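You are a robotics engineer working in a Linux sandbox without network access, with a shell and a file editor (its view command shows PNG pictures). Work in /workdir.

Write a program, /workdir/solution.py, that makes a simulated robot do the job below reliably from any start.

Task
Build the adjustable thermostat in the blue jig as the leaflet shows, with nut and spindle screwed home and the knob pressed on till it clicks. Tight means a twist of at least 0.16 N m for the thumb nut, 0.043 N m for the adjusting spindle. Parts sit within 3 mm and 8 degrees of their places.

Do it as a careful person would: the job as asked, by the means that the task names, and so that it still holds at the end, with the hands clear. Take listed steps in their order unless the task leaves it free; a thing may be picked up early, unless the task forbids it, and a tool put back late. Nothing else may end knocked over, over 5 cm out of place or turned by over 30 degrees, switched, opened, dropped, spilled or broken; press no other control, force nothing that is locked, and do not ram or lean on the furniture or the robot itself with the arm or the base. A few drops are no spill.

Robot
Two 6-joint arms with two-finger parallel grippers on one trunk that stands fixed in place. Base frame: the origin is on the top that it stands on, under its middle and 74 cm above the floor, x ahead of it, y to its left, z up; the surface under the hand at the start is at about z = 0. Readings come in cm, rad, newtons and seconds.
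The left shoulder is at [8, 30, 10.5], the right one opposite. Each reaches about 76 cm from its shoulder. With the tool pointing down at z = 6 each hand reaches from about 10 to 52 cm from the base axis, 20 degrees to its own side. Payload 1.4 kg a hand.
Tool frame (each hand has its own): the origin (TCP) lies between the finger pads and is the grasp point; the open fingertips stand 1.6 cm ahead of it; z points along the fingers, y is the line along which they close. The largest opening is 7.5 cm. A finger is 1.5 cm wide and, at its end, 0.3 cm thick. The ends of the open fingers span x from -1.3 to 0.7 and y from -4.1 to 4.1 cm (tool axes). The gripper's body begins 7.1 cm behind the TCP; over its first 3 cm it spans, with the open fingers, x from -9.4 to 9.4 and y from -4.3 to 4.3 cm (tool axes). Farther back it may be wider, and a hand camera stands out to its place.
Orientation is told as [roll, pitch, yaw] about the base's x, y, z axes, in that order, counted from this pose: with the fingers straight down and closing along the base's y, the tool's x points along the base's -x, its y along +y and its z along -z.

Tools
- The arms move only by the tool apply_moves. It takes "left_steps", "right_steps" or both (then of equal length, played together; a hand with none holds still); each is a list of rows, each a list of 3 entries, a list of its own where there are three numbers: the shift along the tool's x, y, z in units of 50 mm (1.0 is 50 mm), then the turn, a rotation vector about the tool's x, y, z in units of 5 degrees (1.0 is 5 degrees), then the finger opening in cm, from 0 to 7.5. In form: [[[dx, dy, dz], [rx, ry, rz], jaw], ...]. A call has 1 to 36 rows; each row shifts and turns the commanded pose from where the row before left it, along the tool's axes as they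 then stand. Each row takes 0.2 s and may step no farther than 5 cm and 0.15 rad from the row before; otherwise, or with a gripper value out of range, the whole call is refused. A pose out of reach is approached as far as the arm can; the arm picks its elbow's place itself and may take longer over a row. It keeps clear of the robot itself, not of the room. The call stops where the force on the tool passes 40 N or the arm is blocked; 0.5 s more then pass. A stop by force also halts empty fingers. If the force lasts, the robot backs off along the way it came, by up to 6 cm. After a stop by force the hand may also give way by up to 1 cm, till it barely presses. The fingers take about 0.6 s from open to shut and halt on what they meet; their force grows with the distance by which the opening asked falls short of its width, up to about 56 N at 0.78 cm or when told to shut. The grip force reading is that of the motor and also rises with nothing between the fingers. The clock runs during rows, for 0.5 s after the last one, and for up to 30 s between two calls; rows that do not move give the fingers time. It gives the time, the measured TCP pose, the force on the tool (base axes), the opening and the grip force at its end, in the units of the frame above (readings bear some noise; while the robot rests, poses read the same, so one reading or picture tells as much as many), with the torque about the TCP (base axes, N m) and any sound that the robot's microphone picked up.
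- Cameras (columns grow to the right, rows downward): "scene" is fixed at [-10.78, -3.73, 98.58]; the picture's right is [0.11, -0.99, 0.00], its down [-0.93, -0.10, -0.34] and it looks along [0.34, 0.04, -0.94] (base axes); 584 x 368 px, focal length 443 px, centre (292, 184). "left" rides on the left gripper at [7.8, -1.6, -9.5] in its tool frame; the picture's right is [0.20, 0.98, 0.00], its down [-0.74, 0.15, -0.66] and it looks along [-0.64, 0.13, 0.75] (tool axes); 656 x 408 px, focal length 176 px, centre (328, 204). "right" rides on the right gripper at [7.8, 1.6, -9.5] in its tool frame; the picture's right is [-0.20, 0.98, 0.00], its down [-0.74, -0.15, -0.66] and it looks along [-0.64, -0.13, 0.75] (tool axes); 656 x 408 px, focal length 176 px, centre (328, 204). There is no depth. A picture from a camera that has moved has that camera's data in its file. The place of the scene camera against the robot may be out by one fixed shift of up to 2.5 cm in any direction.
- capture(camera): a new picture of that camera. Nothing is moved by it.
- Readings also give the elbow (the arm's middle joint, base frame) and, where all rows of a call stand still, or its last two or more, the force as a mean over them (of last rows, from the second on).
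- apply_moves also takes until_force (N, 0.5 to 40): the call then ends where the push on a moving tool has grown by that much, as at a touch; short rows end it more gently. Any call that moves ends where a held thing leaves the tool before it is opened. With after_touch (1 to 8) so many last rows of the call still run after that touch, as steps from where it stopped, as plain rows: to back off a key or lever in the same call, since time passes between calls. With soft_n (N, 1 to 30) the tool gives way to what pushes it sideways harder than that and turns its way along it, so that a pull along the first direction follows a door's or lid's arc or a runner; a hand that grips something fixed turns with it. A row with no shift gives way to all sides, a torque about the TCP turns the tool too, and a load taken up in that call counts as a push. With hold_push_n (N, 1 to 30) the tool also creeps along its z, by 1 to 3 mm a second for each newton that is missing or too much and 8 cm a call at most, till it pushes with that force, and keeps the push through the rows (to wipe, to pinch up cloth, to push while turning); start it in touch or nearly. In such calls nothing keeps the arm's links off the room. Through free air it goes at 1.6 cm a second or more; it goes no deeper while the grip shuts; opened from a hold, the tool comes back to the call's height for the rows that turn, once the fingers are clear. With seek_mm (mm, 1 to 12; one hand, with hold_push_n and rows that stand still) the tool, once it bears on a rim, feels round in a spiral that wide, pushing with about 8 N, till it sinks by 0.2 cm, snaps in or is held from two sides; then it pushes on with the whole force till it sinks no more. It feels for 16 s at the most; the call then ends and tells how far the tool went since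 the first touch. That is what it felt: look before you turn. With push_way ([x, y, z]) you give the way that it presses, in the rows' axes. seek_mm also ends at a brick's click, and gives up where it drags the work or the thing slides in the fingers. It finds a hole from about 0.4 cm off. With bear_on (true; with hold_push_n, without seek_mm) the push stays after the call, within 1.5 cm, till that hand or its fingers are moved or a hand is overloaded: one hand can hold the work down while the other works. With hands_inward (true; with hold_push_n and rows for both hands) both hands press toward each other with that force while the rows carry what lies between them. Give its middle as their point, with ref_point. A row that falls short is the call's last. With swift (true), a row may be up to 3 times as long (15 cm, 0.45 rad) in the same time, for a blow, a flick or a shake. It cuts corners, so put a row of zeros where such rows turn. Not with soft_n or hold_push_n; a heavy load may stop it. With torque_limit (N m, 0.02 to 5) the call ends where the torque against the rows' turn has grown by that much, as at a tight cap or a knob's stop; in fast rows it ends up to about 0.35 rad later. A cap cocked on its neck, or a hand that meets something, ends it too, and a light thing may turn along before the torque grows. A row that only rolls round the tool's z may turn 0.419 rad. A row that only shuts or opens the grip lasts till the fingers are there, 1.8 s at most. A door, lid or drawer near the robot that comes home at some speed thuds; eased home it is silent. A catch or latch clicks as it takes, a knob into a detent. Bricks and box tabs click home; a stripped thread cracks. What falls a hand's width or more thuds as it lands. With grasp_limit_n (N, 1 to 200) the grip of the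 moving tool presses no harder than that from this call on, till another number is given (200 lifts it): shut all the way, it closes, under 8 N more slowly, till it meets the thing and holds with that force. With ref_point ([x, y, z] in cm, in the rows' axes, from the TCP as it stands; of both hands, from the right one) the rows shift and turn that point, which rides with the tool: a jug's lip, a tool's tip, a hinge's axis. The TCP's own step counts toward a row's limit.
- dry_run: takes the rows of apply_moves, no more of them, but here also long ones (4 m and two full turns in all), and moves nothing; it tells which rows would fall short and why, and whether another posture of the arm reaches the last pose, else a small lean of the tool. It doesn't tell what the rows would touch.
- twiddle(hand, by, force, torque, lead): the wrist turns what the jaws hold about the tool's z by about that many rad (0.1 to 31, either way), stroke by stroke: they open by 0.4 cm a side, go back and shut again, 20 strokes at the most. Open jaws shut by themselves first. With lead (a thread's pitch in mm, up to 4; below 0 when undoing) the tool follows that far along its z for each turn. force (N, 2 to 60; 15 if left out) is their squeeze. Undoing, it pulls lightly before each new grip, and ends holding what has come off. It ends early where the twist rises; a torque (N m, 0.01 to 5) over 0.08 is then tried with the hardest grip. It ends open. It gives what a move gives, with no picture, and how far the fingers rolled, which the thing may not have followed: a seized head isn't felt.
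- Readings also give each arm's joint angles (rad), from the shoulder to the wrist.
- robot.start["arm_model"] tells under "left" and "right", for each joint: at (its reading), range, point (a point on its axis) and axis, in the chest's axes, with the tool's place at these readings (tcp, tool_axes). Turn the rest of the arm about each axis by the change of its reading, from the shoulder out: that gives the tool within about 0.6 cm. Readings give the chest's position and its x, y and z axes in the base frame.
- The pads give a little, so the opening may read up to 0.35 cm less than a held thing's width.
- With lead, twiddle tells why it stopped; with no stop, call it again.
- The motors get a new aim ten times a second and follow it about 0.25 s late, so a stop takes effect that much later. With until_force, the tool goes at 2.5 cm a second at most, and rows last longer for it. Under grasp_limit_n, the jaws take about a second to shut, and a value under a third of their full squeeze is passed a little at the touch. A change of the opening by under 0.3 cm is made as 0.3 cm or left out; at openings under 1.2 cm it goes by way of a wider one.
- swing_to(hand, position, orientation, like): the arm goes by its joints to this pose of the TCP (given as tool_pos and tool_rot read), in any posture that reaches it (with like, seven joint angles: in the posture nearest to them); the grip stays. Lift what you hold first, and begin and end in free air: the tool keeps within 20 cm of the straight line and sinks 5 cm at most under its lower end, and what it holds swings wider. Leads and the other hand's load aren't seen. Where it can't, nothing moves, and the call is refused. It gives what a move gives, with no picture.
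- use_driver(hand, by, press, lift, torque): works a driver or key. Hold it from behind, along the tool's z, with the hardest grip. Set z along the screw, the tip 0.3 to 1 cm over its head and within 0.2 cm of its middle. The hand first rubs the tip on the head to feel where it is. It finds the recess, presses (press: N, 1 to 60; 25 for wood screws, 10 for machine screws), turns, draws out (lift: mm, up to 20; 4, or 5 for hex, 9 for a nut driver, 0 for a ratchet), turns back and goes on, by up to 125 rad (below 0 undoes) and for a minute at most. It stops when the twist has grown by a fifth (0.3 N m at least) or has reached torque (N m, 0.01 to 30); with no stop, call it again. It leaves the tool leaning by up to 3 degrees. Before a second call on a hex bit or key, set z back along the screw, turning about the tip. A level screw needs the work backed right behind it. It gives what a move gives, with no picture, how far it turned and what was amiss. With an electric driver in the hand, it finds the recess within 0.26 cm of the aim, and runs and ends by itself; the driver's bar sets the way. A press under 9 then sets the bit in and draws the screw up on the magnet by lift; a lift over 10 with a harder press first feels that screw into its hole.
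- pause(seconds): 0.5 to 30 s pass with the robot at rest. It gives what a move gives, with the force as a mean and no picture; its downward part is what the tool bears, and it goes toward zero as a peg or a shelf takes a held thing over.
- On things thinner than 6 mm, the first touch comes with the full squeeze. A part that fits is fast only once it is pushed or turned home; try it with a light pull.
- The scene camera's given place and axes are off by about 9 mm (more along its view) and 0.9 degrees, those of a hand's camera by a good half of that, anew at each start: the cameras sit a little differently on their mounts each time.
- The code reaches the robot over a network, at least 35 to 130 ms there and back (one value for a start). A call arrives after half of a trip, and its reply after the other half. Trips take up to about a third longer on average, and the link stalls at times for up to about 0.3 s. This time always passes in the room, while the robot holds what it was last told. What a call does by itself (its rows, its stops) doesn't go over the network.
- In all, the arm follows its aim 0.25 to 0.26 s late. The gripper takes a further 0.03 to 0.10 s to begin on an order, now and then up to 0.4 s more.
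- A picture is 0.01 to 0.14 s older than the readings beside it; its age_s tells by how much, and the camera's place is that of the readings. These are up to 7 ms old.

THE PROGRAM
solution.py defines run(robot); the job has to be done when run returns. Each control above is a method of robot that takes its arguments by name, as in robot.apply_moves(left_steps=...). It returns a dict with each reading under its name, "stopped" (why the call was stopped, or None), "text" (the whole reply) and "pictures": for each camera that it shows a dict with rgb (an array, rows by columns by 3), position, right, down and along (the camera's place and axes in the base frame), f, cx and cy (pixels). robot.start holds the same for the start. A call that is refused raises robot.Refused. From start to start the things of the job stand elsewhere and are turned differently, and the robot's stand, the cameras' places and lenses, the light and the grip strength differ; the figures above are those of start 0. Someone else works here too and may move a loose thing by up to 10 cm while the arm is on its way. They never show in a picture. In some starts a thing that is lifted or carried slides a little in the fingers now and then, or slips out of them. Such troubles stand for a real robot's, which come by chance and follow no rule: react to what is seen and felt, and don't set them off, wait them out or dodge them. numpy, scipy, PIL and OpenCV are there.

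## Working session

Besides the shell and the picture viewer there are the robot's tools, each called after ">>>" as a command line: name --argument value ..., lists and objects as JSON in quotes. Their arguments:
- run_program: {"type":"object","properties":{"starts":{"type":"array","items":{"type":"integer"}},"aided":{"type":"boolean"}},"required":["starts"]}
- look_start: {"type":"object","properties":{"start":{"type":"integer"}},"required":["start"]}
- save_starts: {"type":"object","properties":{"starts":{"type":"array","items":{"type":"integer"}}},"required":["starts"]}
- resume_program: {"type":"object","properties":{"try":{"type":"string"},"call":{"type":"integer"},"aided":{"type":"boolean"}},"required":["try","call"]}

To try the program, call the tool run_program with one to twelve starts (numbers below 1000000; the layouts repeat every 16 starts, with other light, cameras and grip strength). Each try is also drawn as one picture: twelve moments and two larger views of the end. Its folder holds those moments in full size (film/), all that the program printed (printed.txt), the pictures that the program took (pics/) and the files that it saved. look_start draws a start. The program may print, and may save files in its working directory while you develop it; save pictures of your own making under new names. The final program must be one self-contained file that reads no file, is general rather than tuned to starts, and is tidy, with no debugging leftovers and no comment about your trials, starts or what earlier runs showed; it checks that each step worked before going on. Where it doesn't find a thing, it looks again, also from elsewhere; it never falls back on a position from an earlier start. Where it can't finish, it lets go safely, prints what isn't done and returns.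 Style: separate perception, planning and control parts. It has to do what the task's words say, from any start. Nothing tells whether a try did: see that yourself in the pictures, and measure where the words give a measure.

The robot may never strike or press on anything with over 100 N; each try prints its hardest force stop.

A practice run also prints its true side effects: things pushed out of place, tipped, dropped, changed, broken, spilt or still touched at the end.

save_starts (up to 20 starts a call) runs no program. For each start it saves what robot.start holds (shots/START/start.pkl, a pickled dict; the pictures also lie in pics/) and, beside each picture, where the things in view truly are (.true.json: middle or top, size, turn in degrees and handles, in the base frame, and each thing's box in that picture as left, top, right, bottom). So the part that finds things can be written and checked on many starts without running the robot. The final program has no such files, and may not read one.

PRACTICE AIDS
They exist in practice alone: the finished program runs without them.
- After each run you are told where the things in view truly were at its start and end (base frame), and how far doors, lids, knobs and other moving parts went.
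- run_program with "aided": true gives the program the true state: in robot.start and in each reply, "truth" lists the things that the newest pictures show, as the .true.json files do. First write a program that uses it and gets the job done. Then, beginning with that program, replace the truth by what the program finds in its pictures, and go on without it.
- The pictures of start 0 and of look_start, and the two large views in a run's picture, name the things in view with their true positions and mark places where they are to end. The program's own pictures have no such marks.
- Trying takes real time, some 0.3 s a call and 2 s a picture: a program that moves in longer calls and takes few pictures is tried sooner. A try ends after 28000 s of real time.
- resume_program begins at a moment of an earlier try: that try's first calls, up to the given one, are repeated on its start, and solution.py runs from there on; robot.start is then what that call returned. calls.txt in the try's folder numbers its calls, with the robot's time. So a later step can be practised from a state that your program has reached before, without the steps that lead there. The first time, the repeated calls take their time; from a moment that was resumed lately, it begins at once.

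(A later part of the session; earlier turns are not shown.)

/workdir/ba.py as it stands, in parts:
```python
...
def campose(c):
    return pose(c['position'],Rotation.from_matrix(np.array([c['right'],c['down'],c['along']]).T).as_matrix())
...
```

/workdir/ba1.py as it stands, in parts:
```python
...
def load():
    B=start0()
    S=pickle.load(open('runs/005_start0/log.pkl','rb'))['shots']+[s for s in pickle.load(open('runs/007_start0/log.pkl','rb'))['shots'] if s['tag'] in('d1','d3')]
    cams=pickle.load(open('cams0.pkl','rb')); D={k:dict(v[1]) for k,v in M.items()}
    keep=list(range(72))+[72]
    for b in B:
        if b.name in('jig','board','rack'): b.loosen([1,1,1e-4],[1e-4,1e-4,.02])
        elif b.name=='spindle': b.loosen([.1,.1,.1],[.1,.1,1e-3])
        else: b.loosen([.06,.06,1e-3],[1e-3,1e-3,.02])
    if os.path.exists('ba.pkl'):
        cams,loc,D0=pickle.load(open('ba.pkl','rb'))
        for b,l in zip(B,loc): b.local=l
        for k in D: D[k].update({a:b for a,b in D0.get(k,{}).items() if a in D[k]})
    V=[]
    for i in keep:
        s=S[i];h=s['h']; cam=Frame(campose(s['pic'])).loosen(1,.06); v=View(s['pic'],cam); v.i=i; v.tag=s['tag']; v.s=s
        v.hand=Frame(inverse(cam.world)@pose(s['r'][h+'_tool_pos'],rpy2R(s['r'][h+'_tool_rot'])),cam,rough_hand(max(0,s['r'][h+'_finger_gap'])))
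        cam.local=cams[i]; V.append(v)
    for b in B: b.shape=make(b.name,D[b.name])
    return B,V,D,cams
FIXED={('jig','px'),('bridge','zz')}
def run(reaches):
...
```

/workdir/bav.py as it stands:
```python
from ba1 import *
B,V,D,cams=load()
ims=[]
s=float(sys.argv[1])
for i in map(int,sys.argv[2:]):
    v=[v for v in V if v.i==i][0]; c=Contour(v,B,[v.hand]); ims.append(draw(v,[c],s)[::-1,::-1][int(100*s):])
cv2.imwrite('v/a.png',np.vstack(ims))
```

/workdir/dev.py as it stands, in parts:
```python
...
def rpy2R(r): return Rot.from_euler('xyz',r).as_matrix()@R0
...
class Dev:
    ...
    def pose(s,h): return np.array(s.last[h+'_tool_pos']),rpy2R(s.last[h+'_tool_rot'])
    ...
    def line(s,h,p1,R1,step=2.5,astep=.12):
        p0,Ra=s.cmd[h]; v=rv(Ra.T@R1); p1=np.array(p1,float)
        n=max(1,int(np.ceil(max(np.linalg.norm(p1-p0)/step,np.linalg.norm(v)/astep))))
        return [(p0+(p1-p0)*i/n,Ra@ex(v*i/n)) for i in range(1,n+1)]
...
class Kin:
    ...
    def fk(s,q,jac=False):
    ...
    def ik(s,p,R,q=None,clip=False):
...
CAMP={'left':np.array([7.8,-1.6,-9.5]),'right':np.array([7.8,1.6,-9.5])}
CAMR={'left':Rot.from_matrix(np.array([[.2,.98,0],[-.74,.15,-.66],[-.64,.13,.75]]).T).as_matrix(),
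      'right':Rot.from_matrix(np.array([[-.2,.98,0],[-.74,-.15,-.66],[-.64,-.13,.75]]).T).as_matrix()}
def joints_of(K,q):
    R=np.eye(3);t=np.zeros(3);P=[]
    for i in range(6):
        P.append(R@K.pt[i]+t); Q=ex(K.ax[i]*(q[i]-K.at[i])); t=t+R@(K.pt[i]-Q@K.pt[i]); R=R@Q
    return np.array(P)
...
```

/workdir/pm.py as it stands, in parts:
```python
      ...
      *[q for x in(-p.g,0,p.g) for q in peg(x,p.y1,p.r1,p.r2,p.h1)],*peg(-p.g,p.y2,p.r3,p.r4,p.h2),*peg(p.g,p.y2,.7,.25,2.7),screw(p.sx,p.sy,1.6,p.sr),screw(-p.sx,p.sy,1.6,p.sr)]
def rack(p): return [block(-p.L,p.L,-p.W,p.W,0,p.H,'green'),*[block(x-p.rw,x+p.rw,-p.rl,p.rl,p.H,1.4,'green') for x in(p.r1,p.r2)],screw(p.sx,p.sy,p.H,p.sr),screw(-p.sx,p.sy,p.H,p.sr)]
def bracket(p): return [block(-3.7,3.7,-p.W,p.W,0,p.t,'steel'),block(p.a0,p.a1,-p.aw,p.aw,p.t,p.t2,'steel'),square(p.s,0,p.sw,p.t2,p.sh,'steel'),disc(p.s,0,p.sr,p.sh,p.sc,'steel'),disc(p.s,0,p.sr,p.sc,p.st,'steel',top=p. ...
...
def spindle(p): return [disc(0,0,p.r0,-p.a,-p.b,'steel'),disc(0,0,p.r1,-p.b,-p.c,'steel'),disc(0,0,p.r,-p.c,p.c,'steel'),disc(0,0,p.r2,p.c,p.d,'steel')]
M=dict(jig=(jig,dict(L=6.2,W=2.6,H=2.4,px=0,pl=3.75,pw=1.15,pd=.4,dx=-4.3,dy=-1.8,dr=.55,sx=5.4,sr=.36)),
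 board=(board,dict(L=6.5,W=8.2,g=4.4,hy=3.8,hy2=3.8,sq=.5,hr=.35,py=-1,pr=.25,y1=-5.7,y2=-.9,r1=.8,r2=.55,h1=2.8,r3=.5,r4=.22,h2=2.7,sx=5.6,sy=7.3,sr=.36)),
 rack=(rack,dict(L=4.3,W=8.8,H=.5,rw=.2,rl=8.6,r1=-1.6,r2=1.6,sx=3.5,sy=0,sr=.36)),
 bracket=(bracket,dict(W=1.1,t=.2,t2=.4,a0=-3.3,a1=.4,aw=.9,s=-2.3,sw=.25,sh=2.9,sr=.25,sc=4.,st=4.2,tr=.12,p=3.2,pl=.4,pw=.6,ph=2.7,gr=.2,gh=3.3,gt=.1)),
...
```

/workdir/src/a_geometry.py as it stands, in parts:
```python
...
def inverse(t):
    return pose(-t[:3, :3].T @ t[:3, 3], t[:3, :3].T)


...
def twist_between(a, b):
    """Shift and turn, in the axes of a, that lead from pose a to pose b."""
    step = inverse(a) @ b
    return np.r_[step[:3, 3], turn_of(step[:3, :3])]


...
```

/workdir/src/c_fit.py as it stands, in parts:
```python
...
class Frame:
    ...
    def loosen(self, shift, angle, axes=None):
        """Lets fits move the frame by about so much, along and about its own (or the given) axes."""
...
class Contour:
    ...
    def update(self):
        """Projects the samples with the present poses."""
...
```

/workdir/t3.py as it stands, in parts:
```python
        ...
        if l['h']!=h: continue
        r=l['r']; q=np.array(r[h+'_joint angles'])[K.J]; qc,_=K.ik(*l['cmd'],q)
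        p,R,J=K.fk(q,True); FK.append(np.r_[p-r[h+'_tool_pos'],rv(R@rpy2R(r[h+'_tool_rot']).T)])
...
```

View /workdir/v/a.png

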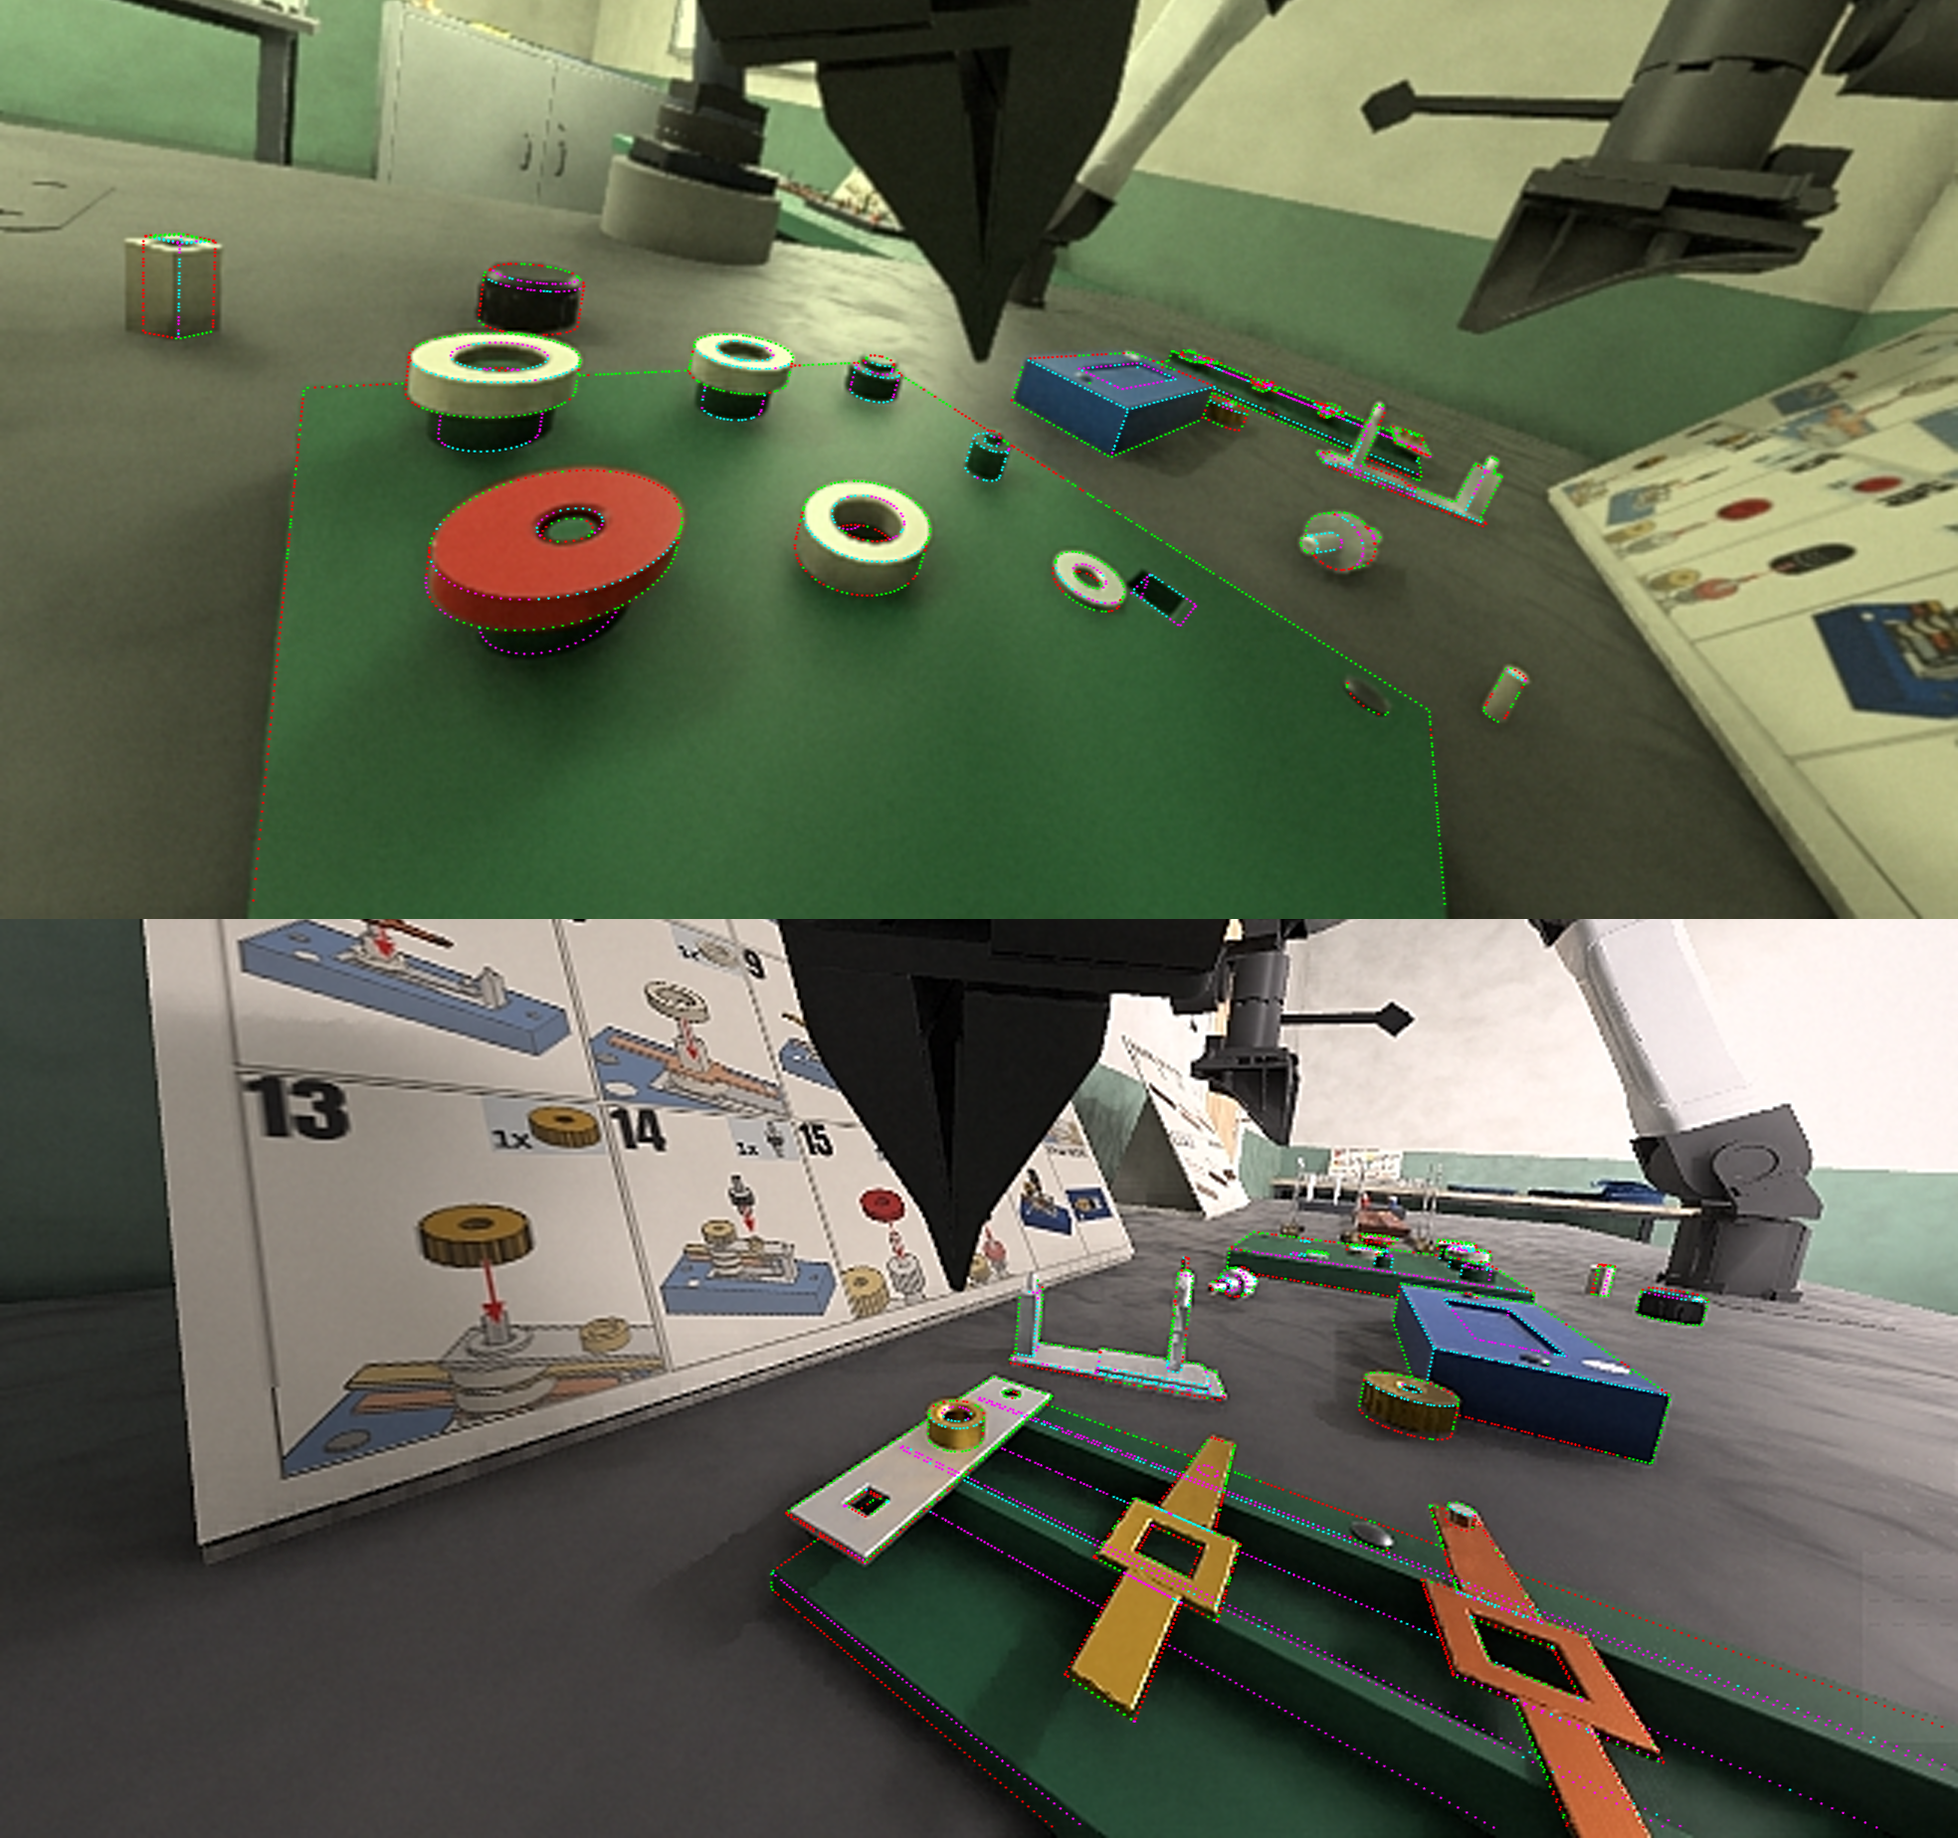

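```bash
cd /workdir; python3 - <<'E'
import pickle
s=open('pm.py').read()
s=s.replace("p.H,1.4,'green')","p.H,p.rh,'green')").replace("rw=.2,rl=8.6,r1=-1.6,r2=1.6","rw=.2,rl=8.6,rh=1.3,r1=-1.5,r2=1.5").replace("H=2.4,px=0","H=2.1,px=0").replace("dict(L=4.3,W=8.8,H=.5","dict(L=4.4,W=8.8,H=.4")
s=s.replace("pw=1.15,pd=.4","pw=1.15,pd=.4")
open('pm.py','w').write(s)
s=open('ba1.py').read()
s=s.replace("        elif b.name=='spindle'","        elif b.name in('bimetal','copper','brass','bridge'): b.loosen([.1,.1,.2],[1e-3,.01,.02])\n        elif b.name=='spindle'").replace("FIXED={('jig','px'),('bridge','zz')}","FIXED=set()")
open('ba1.py','w').write(s)
cams,loc,D=pickle.load(open('ba.pkl','rb'))
for k in('bimetal','copper','brass','bridge'): D[k]['t']=.15
for i in(4,5,6,7): loc[i][2,3]=1.3
D['rack'].update(rw=.2,r1=-1.5,r2=1.5,H=.4); D['tube'].update(r=.43,h=2.1,i=.3); D['pin'].update(r=.2,h=1.3); D['nut']['h']=1.2; D['spindle']={}; D['bridge']['ch']=.7
D['board'].update(r1=.8,r2=.55,hy=3.5,hy2=3.5)
pickle.dump((cams,loc,D),open('ba.pkl','wb'))
E
python3 ba1.py 3.4 3.4 3.4 3 3 3 2.5 2.5 2 2 1.5 1.5 1.3; python3 ba1.py intr 1.5;python3 bav.py 3 56 12
```

```text
3.4 9 inl 0.48 low [1, 21, 27, 28, 35, 36, 37, 39, 44, 49, 54, 69]
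3.4 9 inl 0.79 low []
3.4 10 inl 0.83 low []
3.0 9 inl 0.85 low []
3.0 9 inl 0.85 low []
3.0 9 inl 0.86 low []
2.5 9 inl 0.86 low []
2.5 9 inl 0.87 low []
2.0 9 inl 0.87 low []
2.0 9 inl 0.87 low []
1.5 9 inl 0.87 low []
1.5 8 inl 0.87 low []
1.3 9 inl 0.87 low []
jig L=6.307 W=2.600 H=2.191 px=-0.000 pl=3.770 pw=1.160 pd=0.282 dx=-4.309 dy=-1.904 dr=0.489 sx=5.416 sr=0.343
board L=6.613 W=8.215 g=4.412 hy=3.613 hy2=3.622 sq=0.475 hr=0.343 py=-1.087 pr=0.265 y1=-6.012 y2=-1.191 r1=0.845 r2=0.566 h1=2.673 r3=0.498 r4=0.228 h2=2.642 sx=5.614 sy=7.237 sr=0.346
rack L=4.402 W=8.815 H=0.464 rw=0.194 rl=8.603 rh=1.365 r1=-1.506 r2=1.503 sx=3.605 sy=0.015 sr=0.345
bracket W=1.093 t=0.272 t2=0.476 a0=-3.202 a1=0.570 aw=0.993 s=-2.112 sw=0.244 sh=2.952? sr=0.251 sc=4.027? st=4.162 tr=0.149 p=3.305 pl=0.340 pw=0.594 ph=2.755 gr=0.201 gh=3.435 gt=0.110
bimetal b0=0.901 b1=0.904 bw=0.900 t=0.001 h=0.298 e=4.609 w0=0.654 w1=0.552 c=4.105 cr=0.402 ci=0.288 ch=0.581
copper b0=0.908 b1=0.900 bw=0.908 t=0.004 h=0.471 e=3.496 w0=0.457 w1=0.355 e0=3.010 tw=0.328 c=3.100 cr=0.199 ch=0.273
brass b0=0.901 b1=0.906 bw=0.907 t=0.004 h=0.475 e=4.408 w0=0.459 w1=0.265 e0=3.012 tw=0.408
bridge b0=0.994 e=6.019 bw=0.894 t=0.179 h=0.299 p=5.421 pr=0.253 c=2.811 cr=0.648 ci=0.422 ch=0.692
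spacer r=1.112 h=0.618 i=0.667
washer r=0.708 h=0.175 i=0.324
ring r=1.215 h=0.425 i=0.393
nut r=1.204 h=1.194 i=0.334
pin r=0.196 h=1.263
tube r=0.426 h=2.076 i=0.286
knob r=1.280 h1=1.349? h=1.694 rt=1.053
spindle r0=0.279 a=2.518 b=1.505 r1=0.504 c=0.502 r=0.904 r2=0.302 d=2.010
jig [27.5  11.04  0.  ] -90.0; board [31.51 -9.01 -0.  ] -90.0; rack [32.   31.09 -0.  ] -90.0; bracket [39.56 21.97  0.  ] 17.8; bimetal [25.57 32.53  1.53] -94.7; copper [30.54 30.77  1.53] -85.7; brass [35.04 31.89  1.52] -90.9; bridge [39.76 34.27  1.39] -87.6; spacer [31.25 -9.27  1.6 ] 0.0; spacer [25.47 -8.94  2.4 ] -0.0; spacer [ 25.51 -13.43   2.4 ] 0.0; washer [34.17 -5.86  1.6 ] -0.0; ring [ 30.32 -13.42   2.4 ] 0.0; nut [30.73 19.11 -0.  ] -0.0; pin [41.69  2.48  0.  ] 0.0; tube [ 16.58 -17.55   0.  ] -41.2; knob [ 15.24 -11.07  -0.  ] -0.0; spindle [37.84  6.18  0.9 ] 69.9; intr [-0.00018815  0.00906675 -0.04098477 -0.00027991] [2.43921677e-04 3.73314521e-02 5.08686401e-02 7.80739475e-05]
```

View /workdir/v/a.png

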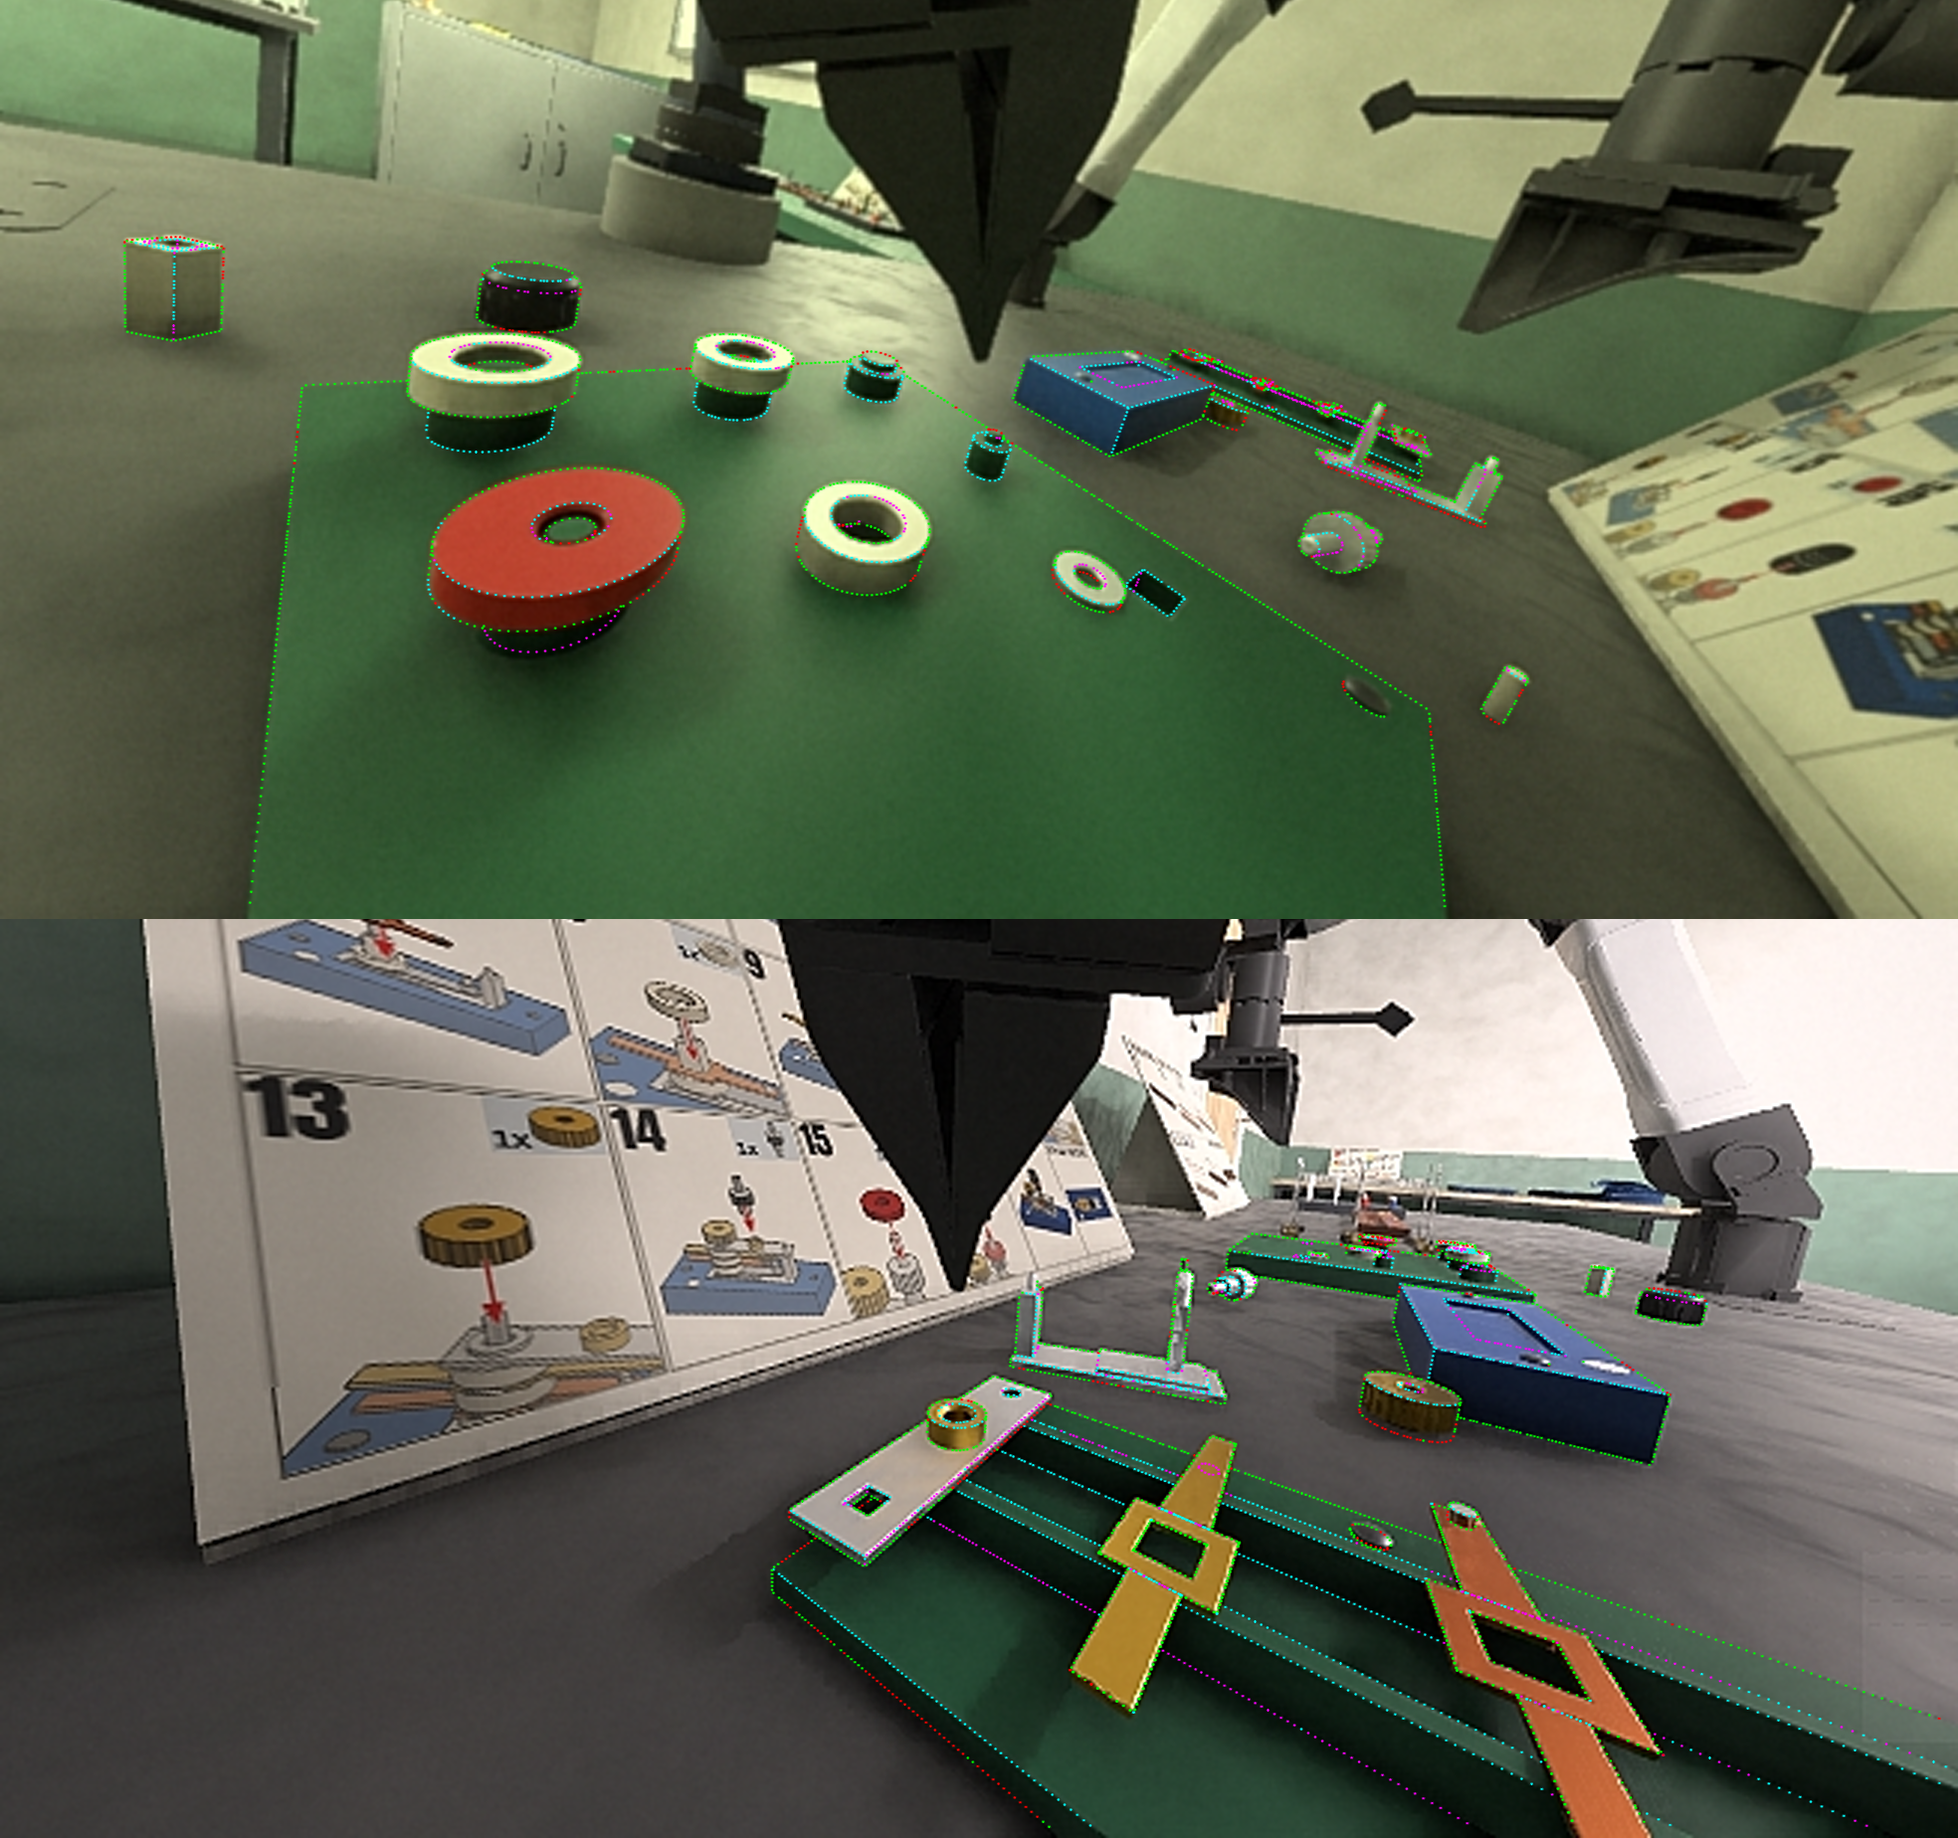

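```bash
cd /workdir; cat > am.py <<'E'
from ba1 import *
from dev import *
from scipy.optimize import least_squares
B,V,D,cams=load()
L=pickle.load(open('runs/005_start0/log.pkl','rb'))
np.set_printoptions(precision=2,suppress=True,linewidth=160)
for h in('left','right'):
    K=Kin(L['model'][h]); mount=pose(CAMP[h],CAMR[h])
    Q=[];C=[];Cov=[];E=[]
    for v in V:
        if v.s['h']!=h or v.i>=72: continue
        q=np.array(v.s['r'][h+'_joint angles'])[K.J]
        T=pose(v.s['r'][h+'_tool_pos'],rpy2R(v.s['r'][h+'_tool_rot'])); m=inverse(T)@campose(v.s['pic'])
        qc,_=K.ik(*v.s['cmd'],q); E.append(qc-q)
        fit([(v,B)],(1.5,1.3),[v.hand]); Q.append(q);C.append(v.camera.local);Cov.append(v.camera.covariance)
    print(h,'reported mount',m[:3,3],'cov',np.median([np.sqrt(np.diag(c))*[10,10,10,1e3,1e3,1e3] for c in Cov],0))
    Q=np.array(Q);E=np.array(E)
    def grav(q):
        P=joints_of(K,q); p,R,J=K.fk(q,True); A=J[3:].T
        pts=[((P[1]+P[2])/2,1.2,2),((P[2]+P[3])/2,1.0,3),(P[4],.5,4),(p-R[:,2]*10,.9,6)]
        return np.array([sum(np.cross(c-P[j],[0,0,-m*9.8])@A[j]/100 for c,m,n in pts if j<n) for j in range(6)])
    G=np.array([grav(q) for q in Q])
    def res(x,mode,raw=False):
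        r=[]
        for q,c,cv,g,e in zip(Q,C,Cov,G,E):
            dq=x[:6]+(x[12:18]*g if mode>=1 else 0)+(x[18:24]*np.sign(e) if mode>=2 else 0)+(x[24:30]*np.sin(q)+x[30:36]*np.cos(q) if mode>=4 else 0)
            p,R=K.fk(q+dq); T=pose(p,R)@m@pose(x[6:9],x[9:12])
            if mode>=3: T=pose(x[36:39],x[39:42])@T
            r.append(twist_between(c,T))
        r=np.array(r)
        if raw: return r
        return np.r_[(r/[.1,.1,.1,.005,.005,.005]).ravel(),x/np.r_[[.05]*6,[1]*3,[.02]*3,[.02]*6,[.02]*6,[.03]*12,[1]*3,[.02]*3]]
    print('raw',res(np.zeros(42),0,True).std(0)*[10,10,10,1e3,1e3,1e3])
    for mode in range(5):
        x=least_squares(res,np.zeros(42),args=(mode,),loss='soft_l1').x; r=res(x,mode,True)
        print(mode,'rms mm/mrad',r.std(0)*[10,10,10,1e3,1e3,1e3],'\n   off',x[:6]*1e3,'mount',x[6:12]*[10,10,10,1e3,1e3,1e3],'\n   flex',x[12:18]*1e3,'lash',x[18:24]*1e3,'base',x[36:]*[10,10,10,1e3,1e3,1e3])
    # per-picture joint errors
    x=least_squares(res,np.zeros(42),args=(2,),loss='soft_l1').x
    pickle.dump((x,m),open(f'am_{h}.pkl','wb'))
    DQ=[]
    for q,c in zip(Q,C):
        T=c@inverse(m@pose(x[6:9],x[9:12])); q2,_=K.ik(T[:3,3],T[:3,:3],q); DQ.append(q2-q)
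    DQ=np.array(DQ)*1e3
    im=np.full((900,1800,3),255,'u1')
    for j in range(6):
        for row,(X,name) in enumerate(((Q,'q'),(G,'g'),(E,'e'))):
            xs=X[:,j]; xs=(xs-min(xs.min(),0))/(max(xs.max(),0)-min(xs.min(),0)+1e-9); x0=(0-min(X[:,j].min(),0))/(max(X[:,j].max(),0)-min(X[:,j].min(),0)+1e-9)
            cv2.rectangle(im,(j*300,row*300),(j*300+299,row*300+299),(0,0,0)); cv2.putText(im,f'{name}{j+1} {X[:,j].min():.2f}..{X[:,j].max():.2f} med {np.median(DQ[:,j]):.0f}',(j*300+5,row*300+15),0,.45,(0,0,0))
            cv2.line(im,(int(j*300+10+x0*280),row*300),(int(j*300+10+x0*280),row*300+299),(200,200,200))
            for k in range(-3,4): cv2.line(im,(j*300,row*300+150+k*40),(j*300+299,row*300+150+k*40),(230,230,230))
            for a,b in zip(xs,DQ[:,j]-np.median(DQ[:,j])): cv2.circle(im,(int(j*300+10+a*280),int(row*300+150-np.clip(b*4,-148,148))),3,(200,0,0),-1)
    cv2.imwrite(f'v/am_{h}.png',im)
E
python3 am.py
```

```text
left reported mount [ 7.8  -1.67 -9.58] cov [0.66 0.58 0.62 3.33 3.87 2.61]
raw [ 2.45  2.83  1.99 13.77 11.95 17.28]
0 rms mm/mrad [1.64 2.36 1.62 8.88 8.36 8.08] 
   off [  2.87 -16.35  22.99 -27.15  -0.73 -26.07] mount [-4.02  0.69 -2.73 11.17 -3.15  4.82] 
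   flex [0. 0. 0. 0. 0. 0.] lash [0. 0. 0. 0. 0. 0.] base [0. 0. 0. 0. 0. 0.]
1 rms mm/mrad [1.23 1.86 1.44 8.93 6.68 7.68] 
   off [  3.92 -38.79  34.47 -27.4    0.23 -25.42] mount [-3.56 -0.79 -1.94 11.88 -2.16  5.4 ] 
   flex [ 0.    2.54 -2.82 16.01  6.47 -3.42] lash [0. 0. 0. 0. 0. 0.] base [0. 0. 0. 0. 0. 0.]
2 rms mm/mrad [1.2  1.88 1.46 8.89 6.38 7.49] 
   off [  3.87 -37.88  33.18 -28.6    0.46 -25.64] mount [-3.58 -0.59 -2.12 12.4  -2.14  5.47] 
   flex [-0.    2.43 -2.51 16.18  7.51 -8.16] lash [-0.99  1.03  0.08  0.39 -0.17 -1.09] base [0. 0. 0. 0. 0. 0.]
3 rms mm/mrad [0.9  0.96 0.9  5.07 5.96 4.15] 
   off [ -0.1   17.26   3.19 -33.31  -4.18 -28.8 ] mount [-3.58 -1.09 -1.54 12.79 -3.38  4.82] 
   flex [ 0.    0.5   1.29  9.4  16.44 -4.54] lash [-3.49 -0.02 -0.36 -0.22 -2.5  -0.75] base [ -1.67  -0.84   0.76  -2.06 -27.54   1.76]
4 rms mm/mrad [0.85 0.92 0.91 4.9  5.95 4.03] 
   off [  1.07  11.33   8.31 -36.53  -5.57 -29.52] mount [-3.64 -1.03 -1.36 11.26 -3.71  4.65] 
   flex [ 0.    1.58  0.06 11.75  9.25 -5.03] lash [-3.63 -0.08 -0.32 -0.59 -1.65 -1.39] base [ -1.71  -0.82   0.74  -1.69 -26.8    1.63]
right reported mount [ 7.83  1.65 -9.5 ] cov [0.41 0.32 0.33 1.95 2.79 1.23]
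raw [ 1.83  1.93  3.92 14.75 13.73 10.55]
0 rms mm/mrad [ 0.95  1.63  3.4   7.63 11.02  5.46] 
   off [ -0.83 -12.15  21.07 -22.82 -13.79 -10.03] mount [-0.26 -0.83 -4.82 13.89  1.5  -0.78] 
   flex [0. 0. 0. 0. 0. 0.] lash [0. 0. 0. 0. 0. 0.] base [0. 0. 0. 0. 0. 0.]
1 rms mm/mrad [ 0.86  1.48  3.33  8.01 10.79  5.39] 
   off [ -0.66 -22.89  27.52 -22.86 -13.77 -10.13] mount [-0.35 -1.08 -4.56 13.94  0.91 -1.25] 
   flex [-0.    1.39 -1.43  5.85  5.1  -6.14] lash [0. 0. 0. 0. 0. 0.] base [0. 0. 0. 0. 0. 0.]
2 rms mm/mrad [ 0.9   1.46  3.31  7.25 10.52  5.25] 
   off [ -0.65 -21.77  27.88 -23.36 -14.34  -9.74] mount [-0.42 -0.84 -4.49 12.99  0.96 -1.08] 
   flex [ 0.    1.27 -1.33  4.78  3.53 -6.33] lash [-2.36  0.2  -0.39 -0.66 -2.44  0.56] base [0. 0. 0. 0. 0. 0.]
3 rms mm/mrad [ 0.82  1.28  3.27  5.84 10.68  4.57] 
   off [ -2.35 -10.23   1.34 -15.47 -21.98 -10.36] mount [-0.64 -1.43 -4.19 13.67  1.92 -0.25] 
   flex [ -0.     0.84   0.48   6.09   3.25 -14.07] lash [-2.73 -0.27 -0.25 -0.58 -1.15 -1.08] base [-1.38 -2.13 -3.87 -7.08 -7.38 -2.56]
4 rms mm/mrad [ 0.82  1.28  3.27  5.7  10.5   4.53] 
   off [ -9.25  -6.13   0.14 -16.41 -20.9   -9.33] mount [-0.61 -1.51 -4.02 12.7   2.    0.01] 
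   flex [ -0.     0.48   0.8    5.66  -1.77 -13.21] lash [-2.51 -0.25 -0.15 -0.95 -0.78 -0.78] base [-1.37 -2.27 -3.58 -7.08 -6.69 -3.69]
```

View /workdir/v/am_left.png

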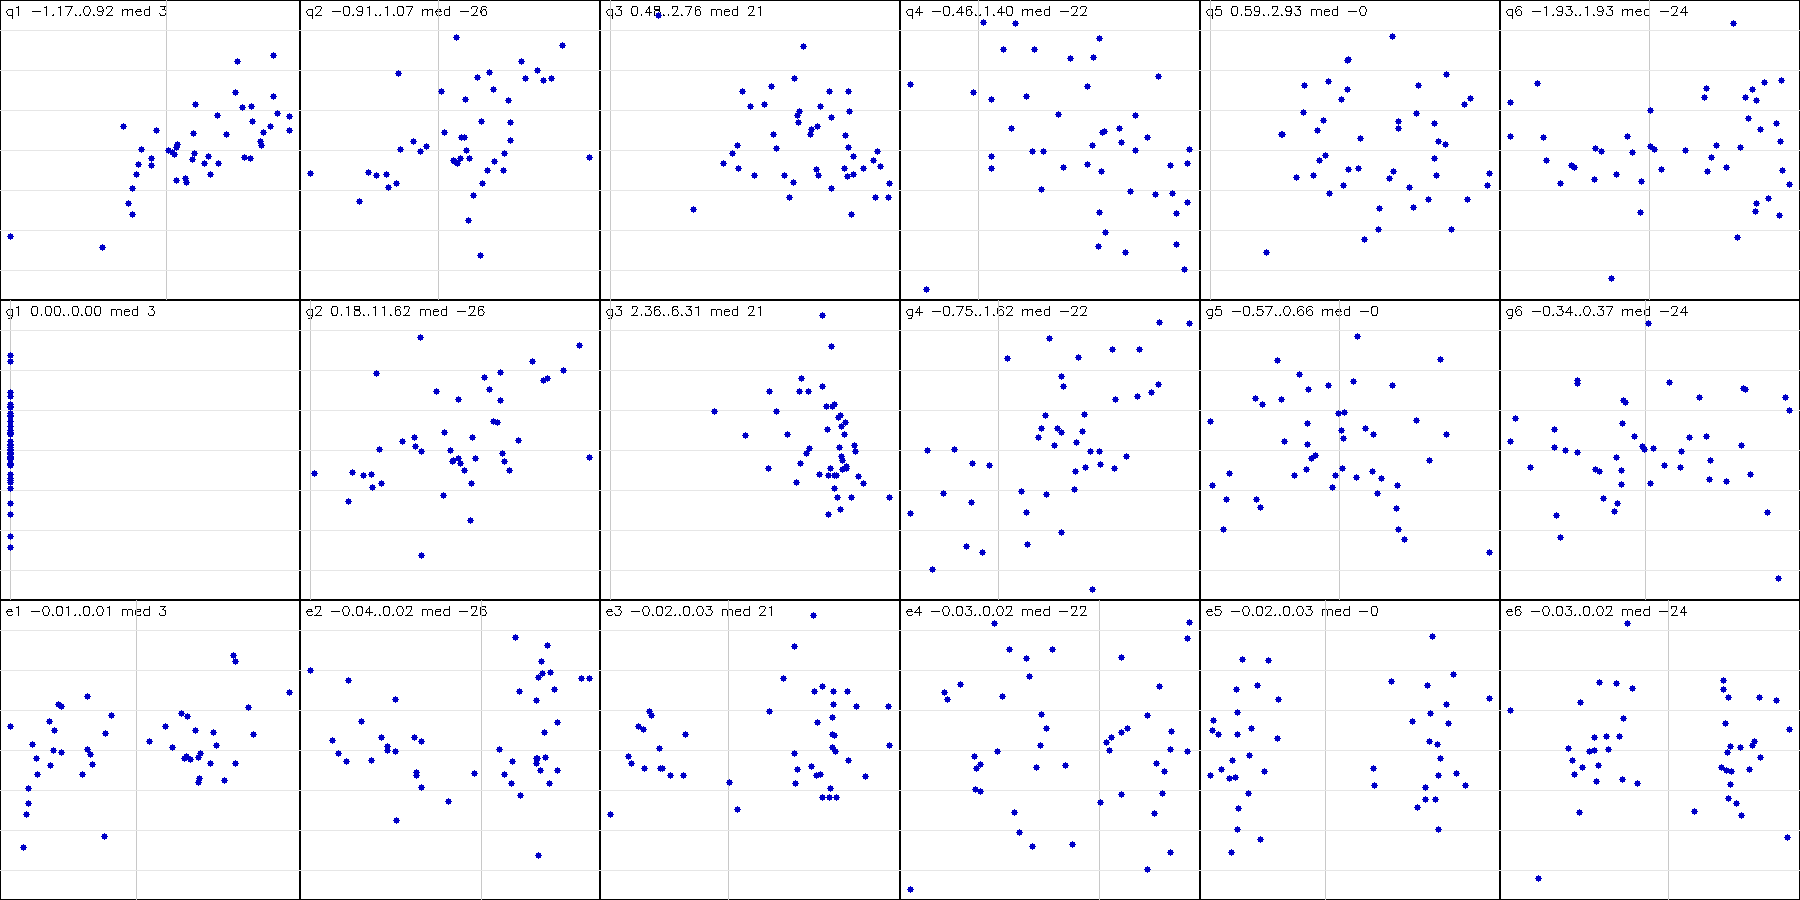

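```bash
cd /workdir
cat > t6.py <<'E'
import pickle,cv2,numpy as np
S=pickle.load(open('runs/007_start0/log.pkl','rb'))['shots']
O=[s for s in S if s['tag']=='own']
print([(s['h'],s['r'][s['h']+'_finger_gap']) for s in O])
ims=[]
for s in (O[0],O[2]):
    im=s['pic']['rgb'][::-1,::-1,::-1][20:260,150:520].astype('f')
    im=255*(im/255)**.55
    ims.append(cv2.resize(im.astype('u1'),None,fx=4,fy=4,interpolation=cv2.INTER_CUBIC))
cv2.imwrite('v/a.png',np.vstack(ims))
E
python3 t6.py
```

```text
[('left', 7.5), ('left', 5.01), ('left', 3.0), ('left', 1.51), ('left', 0.0)]
```

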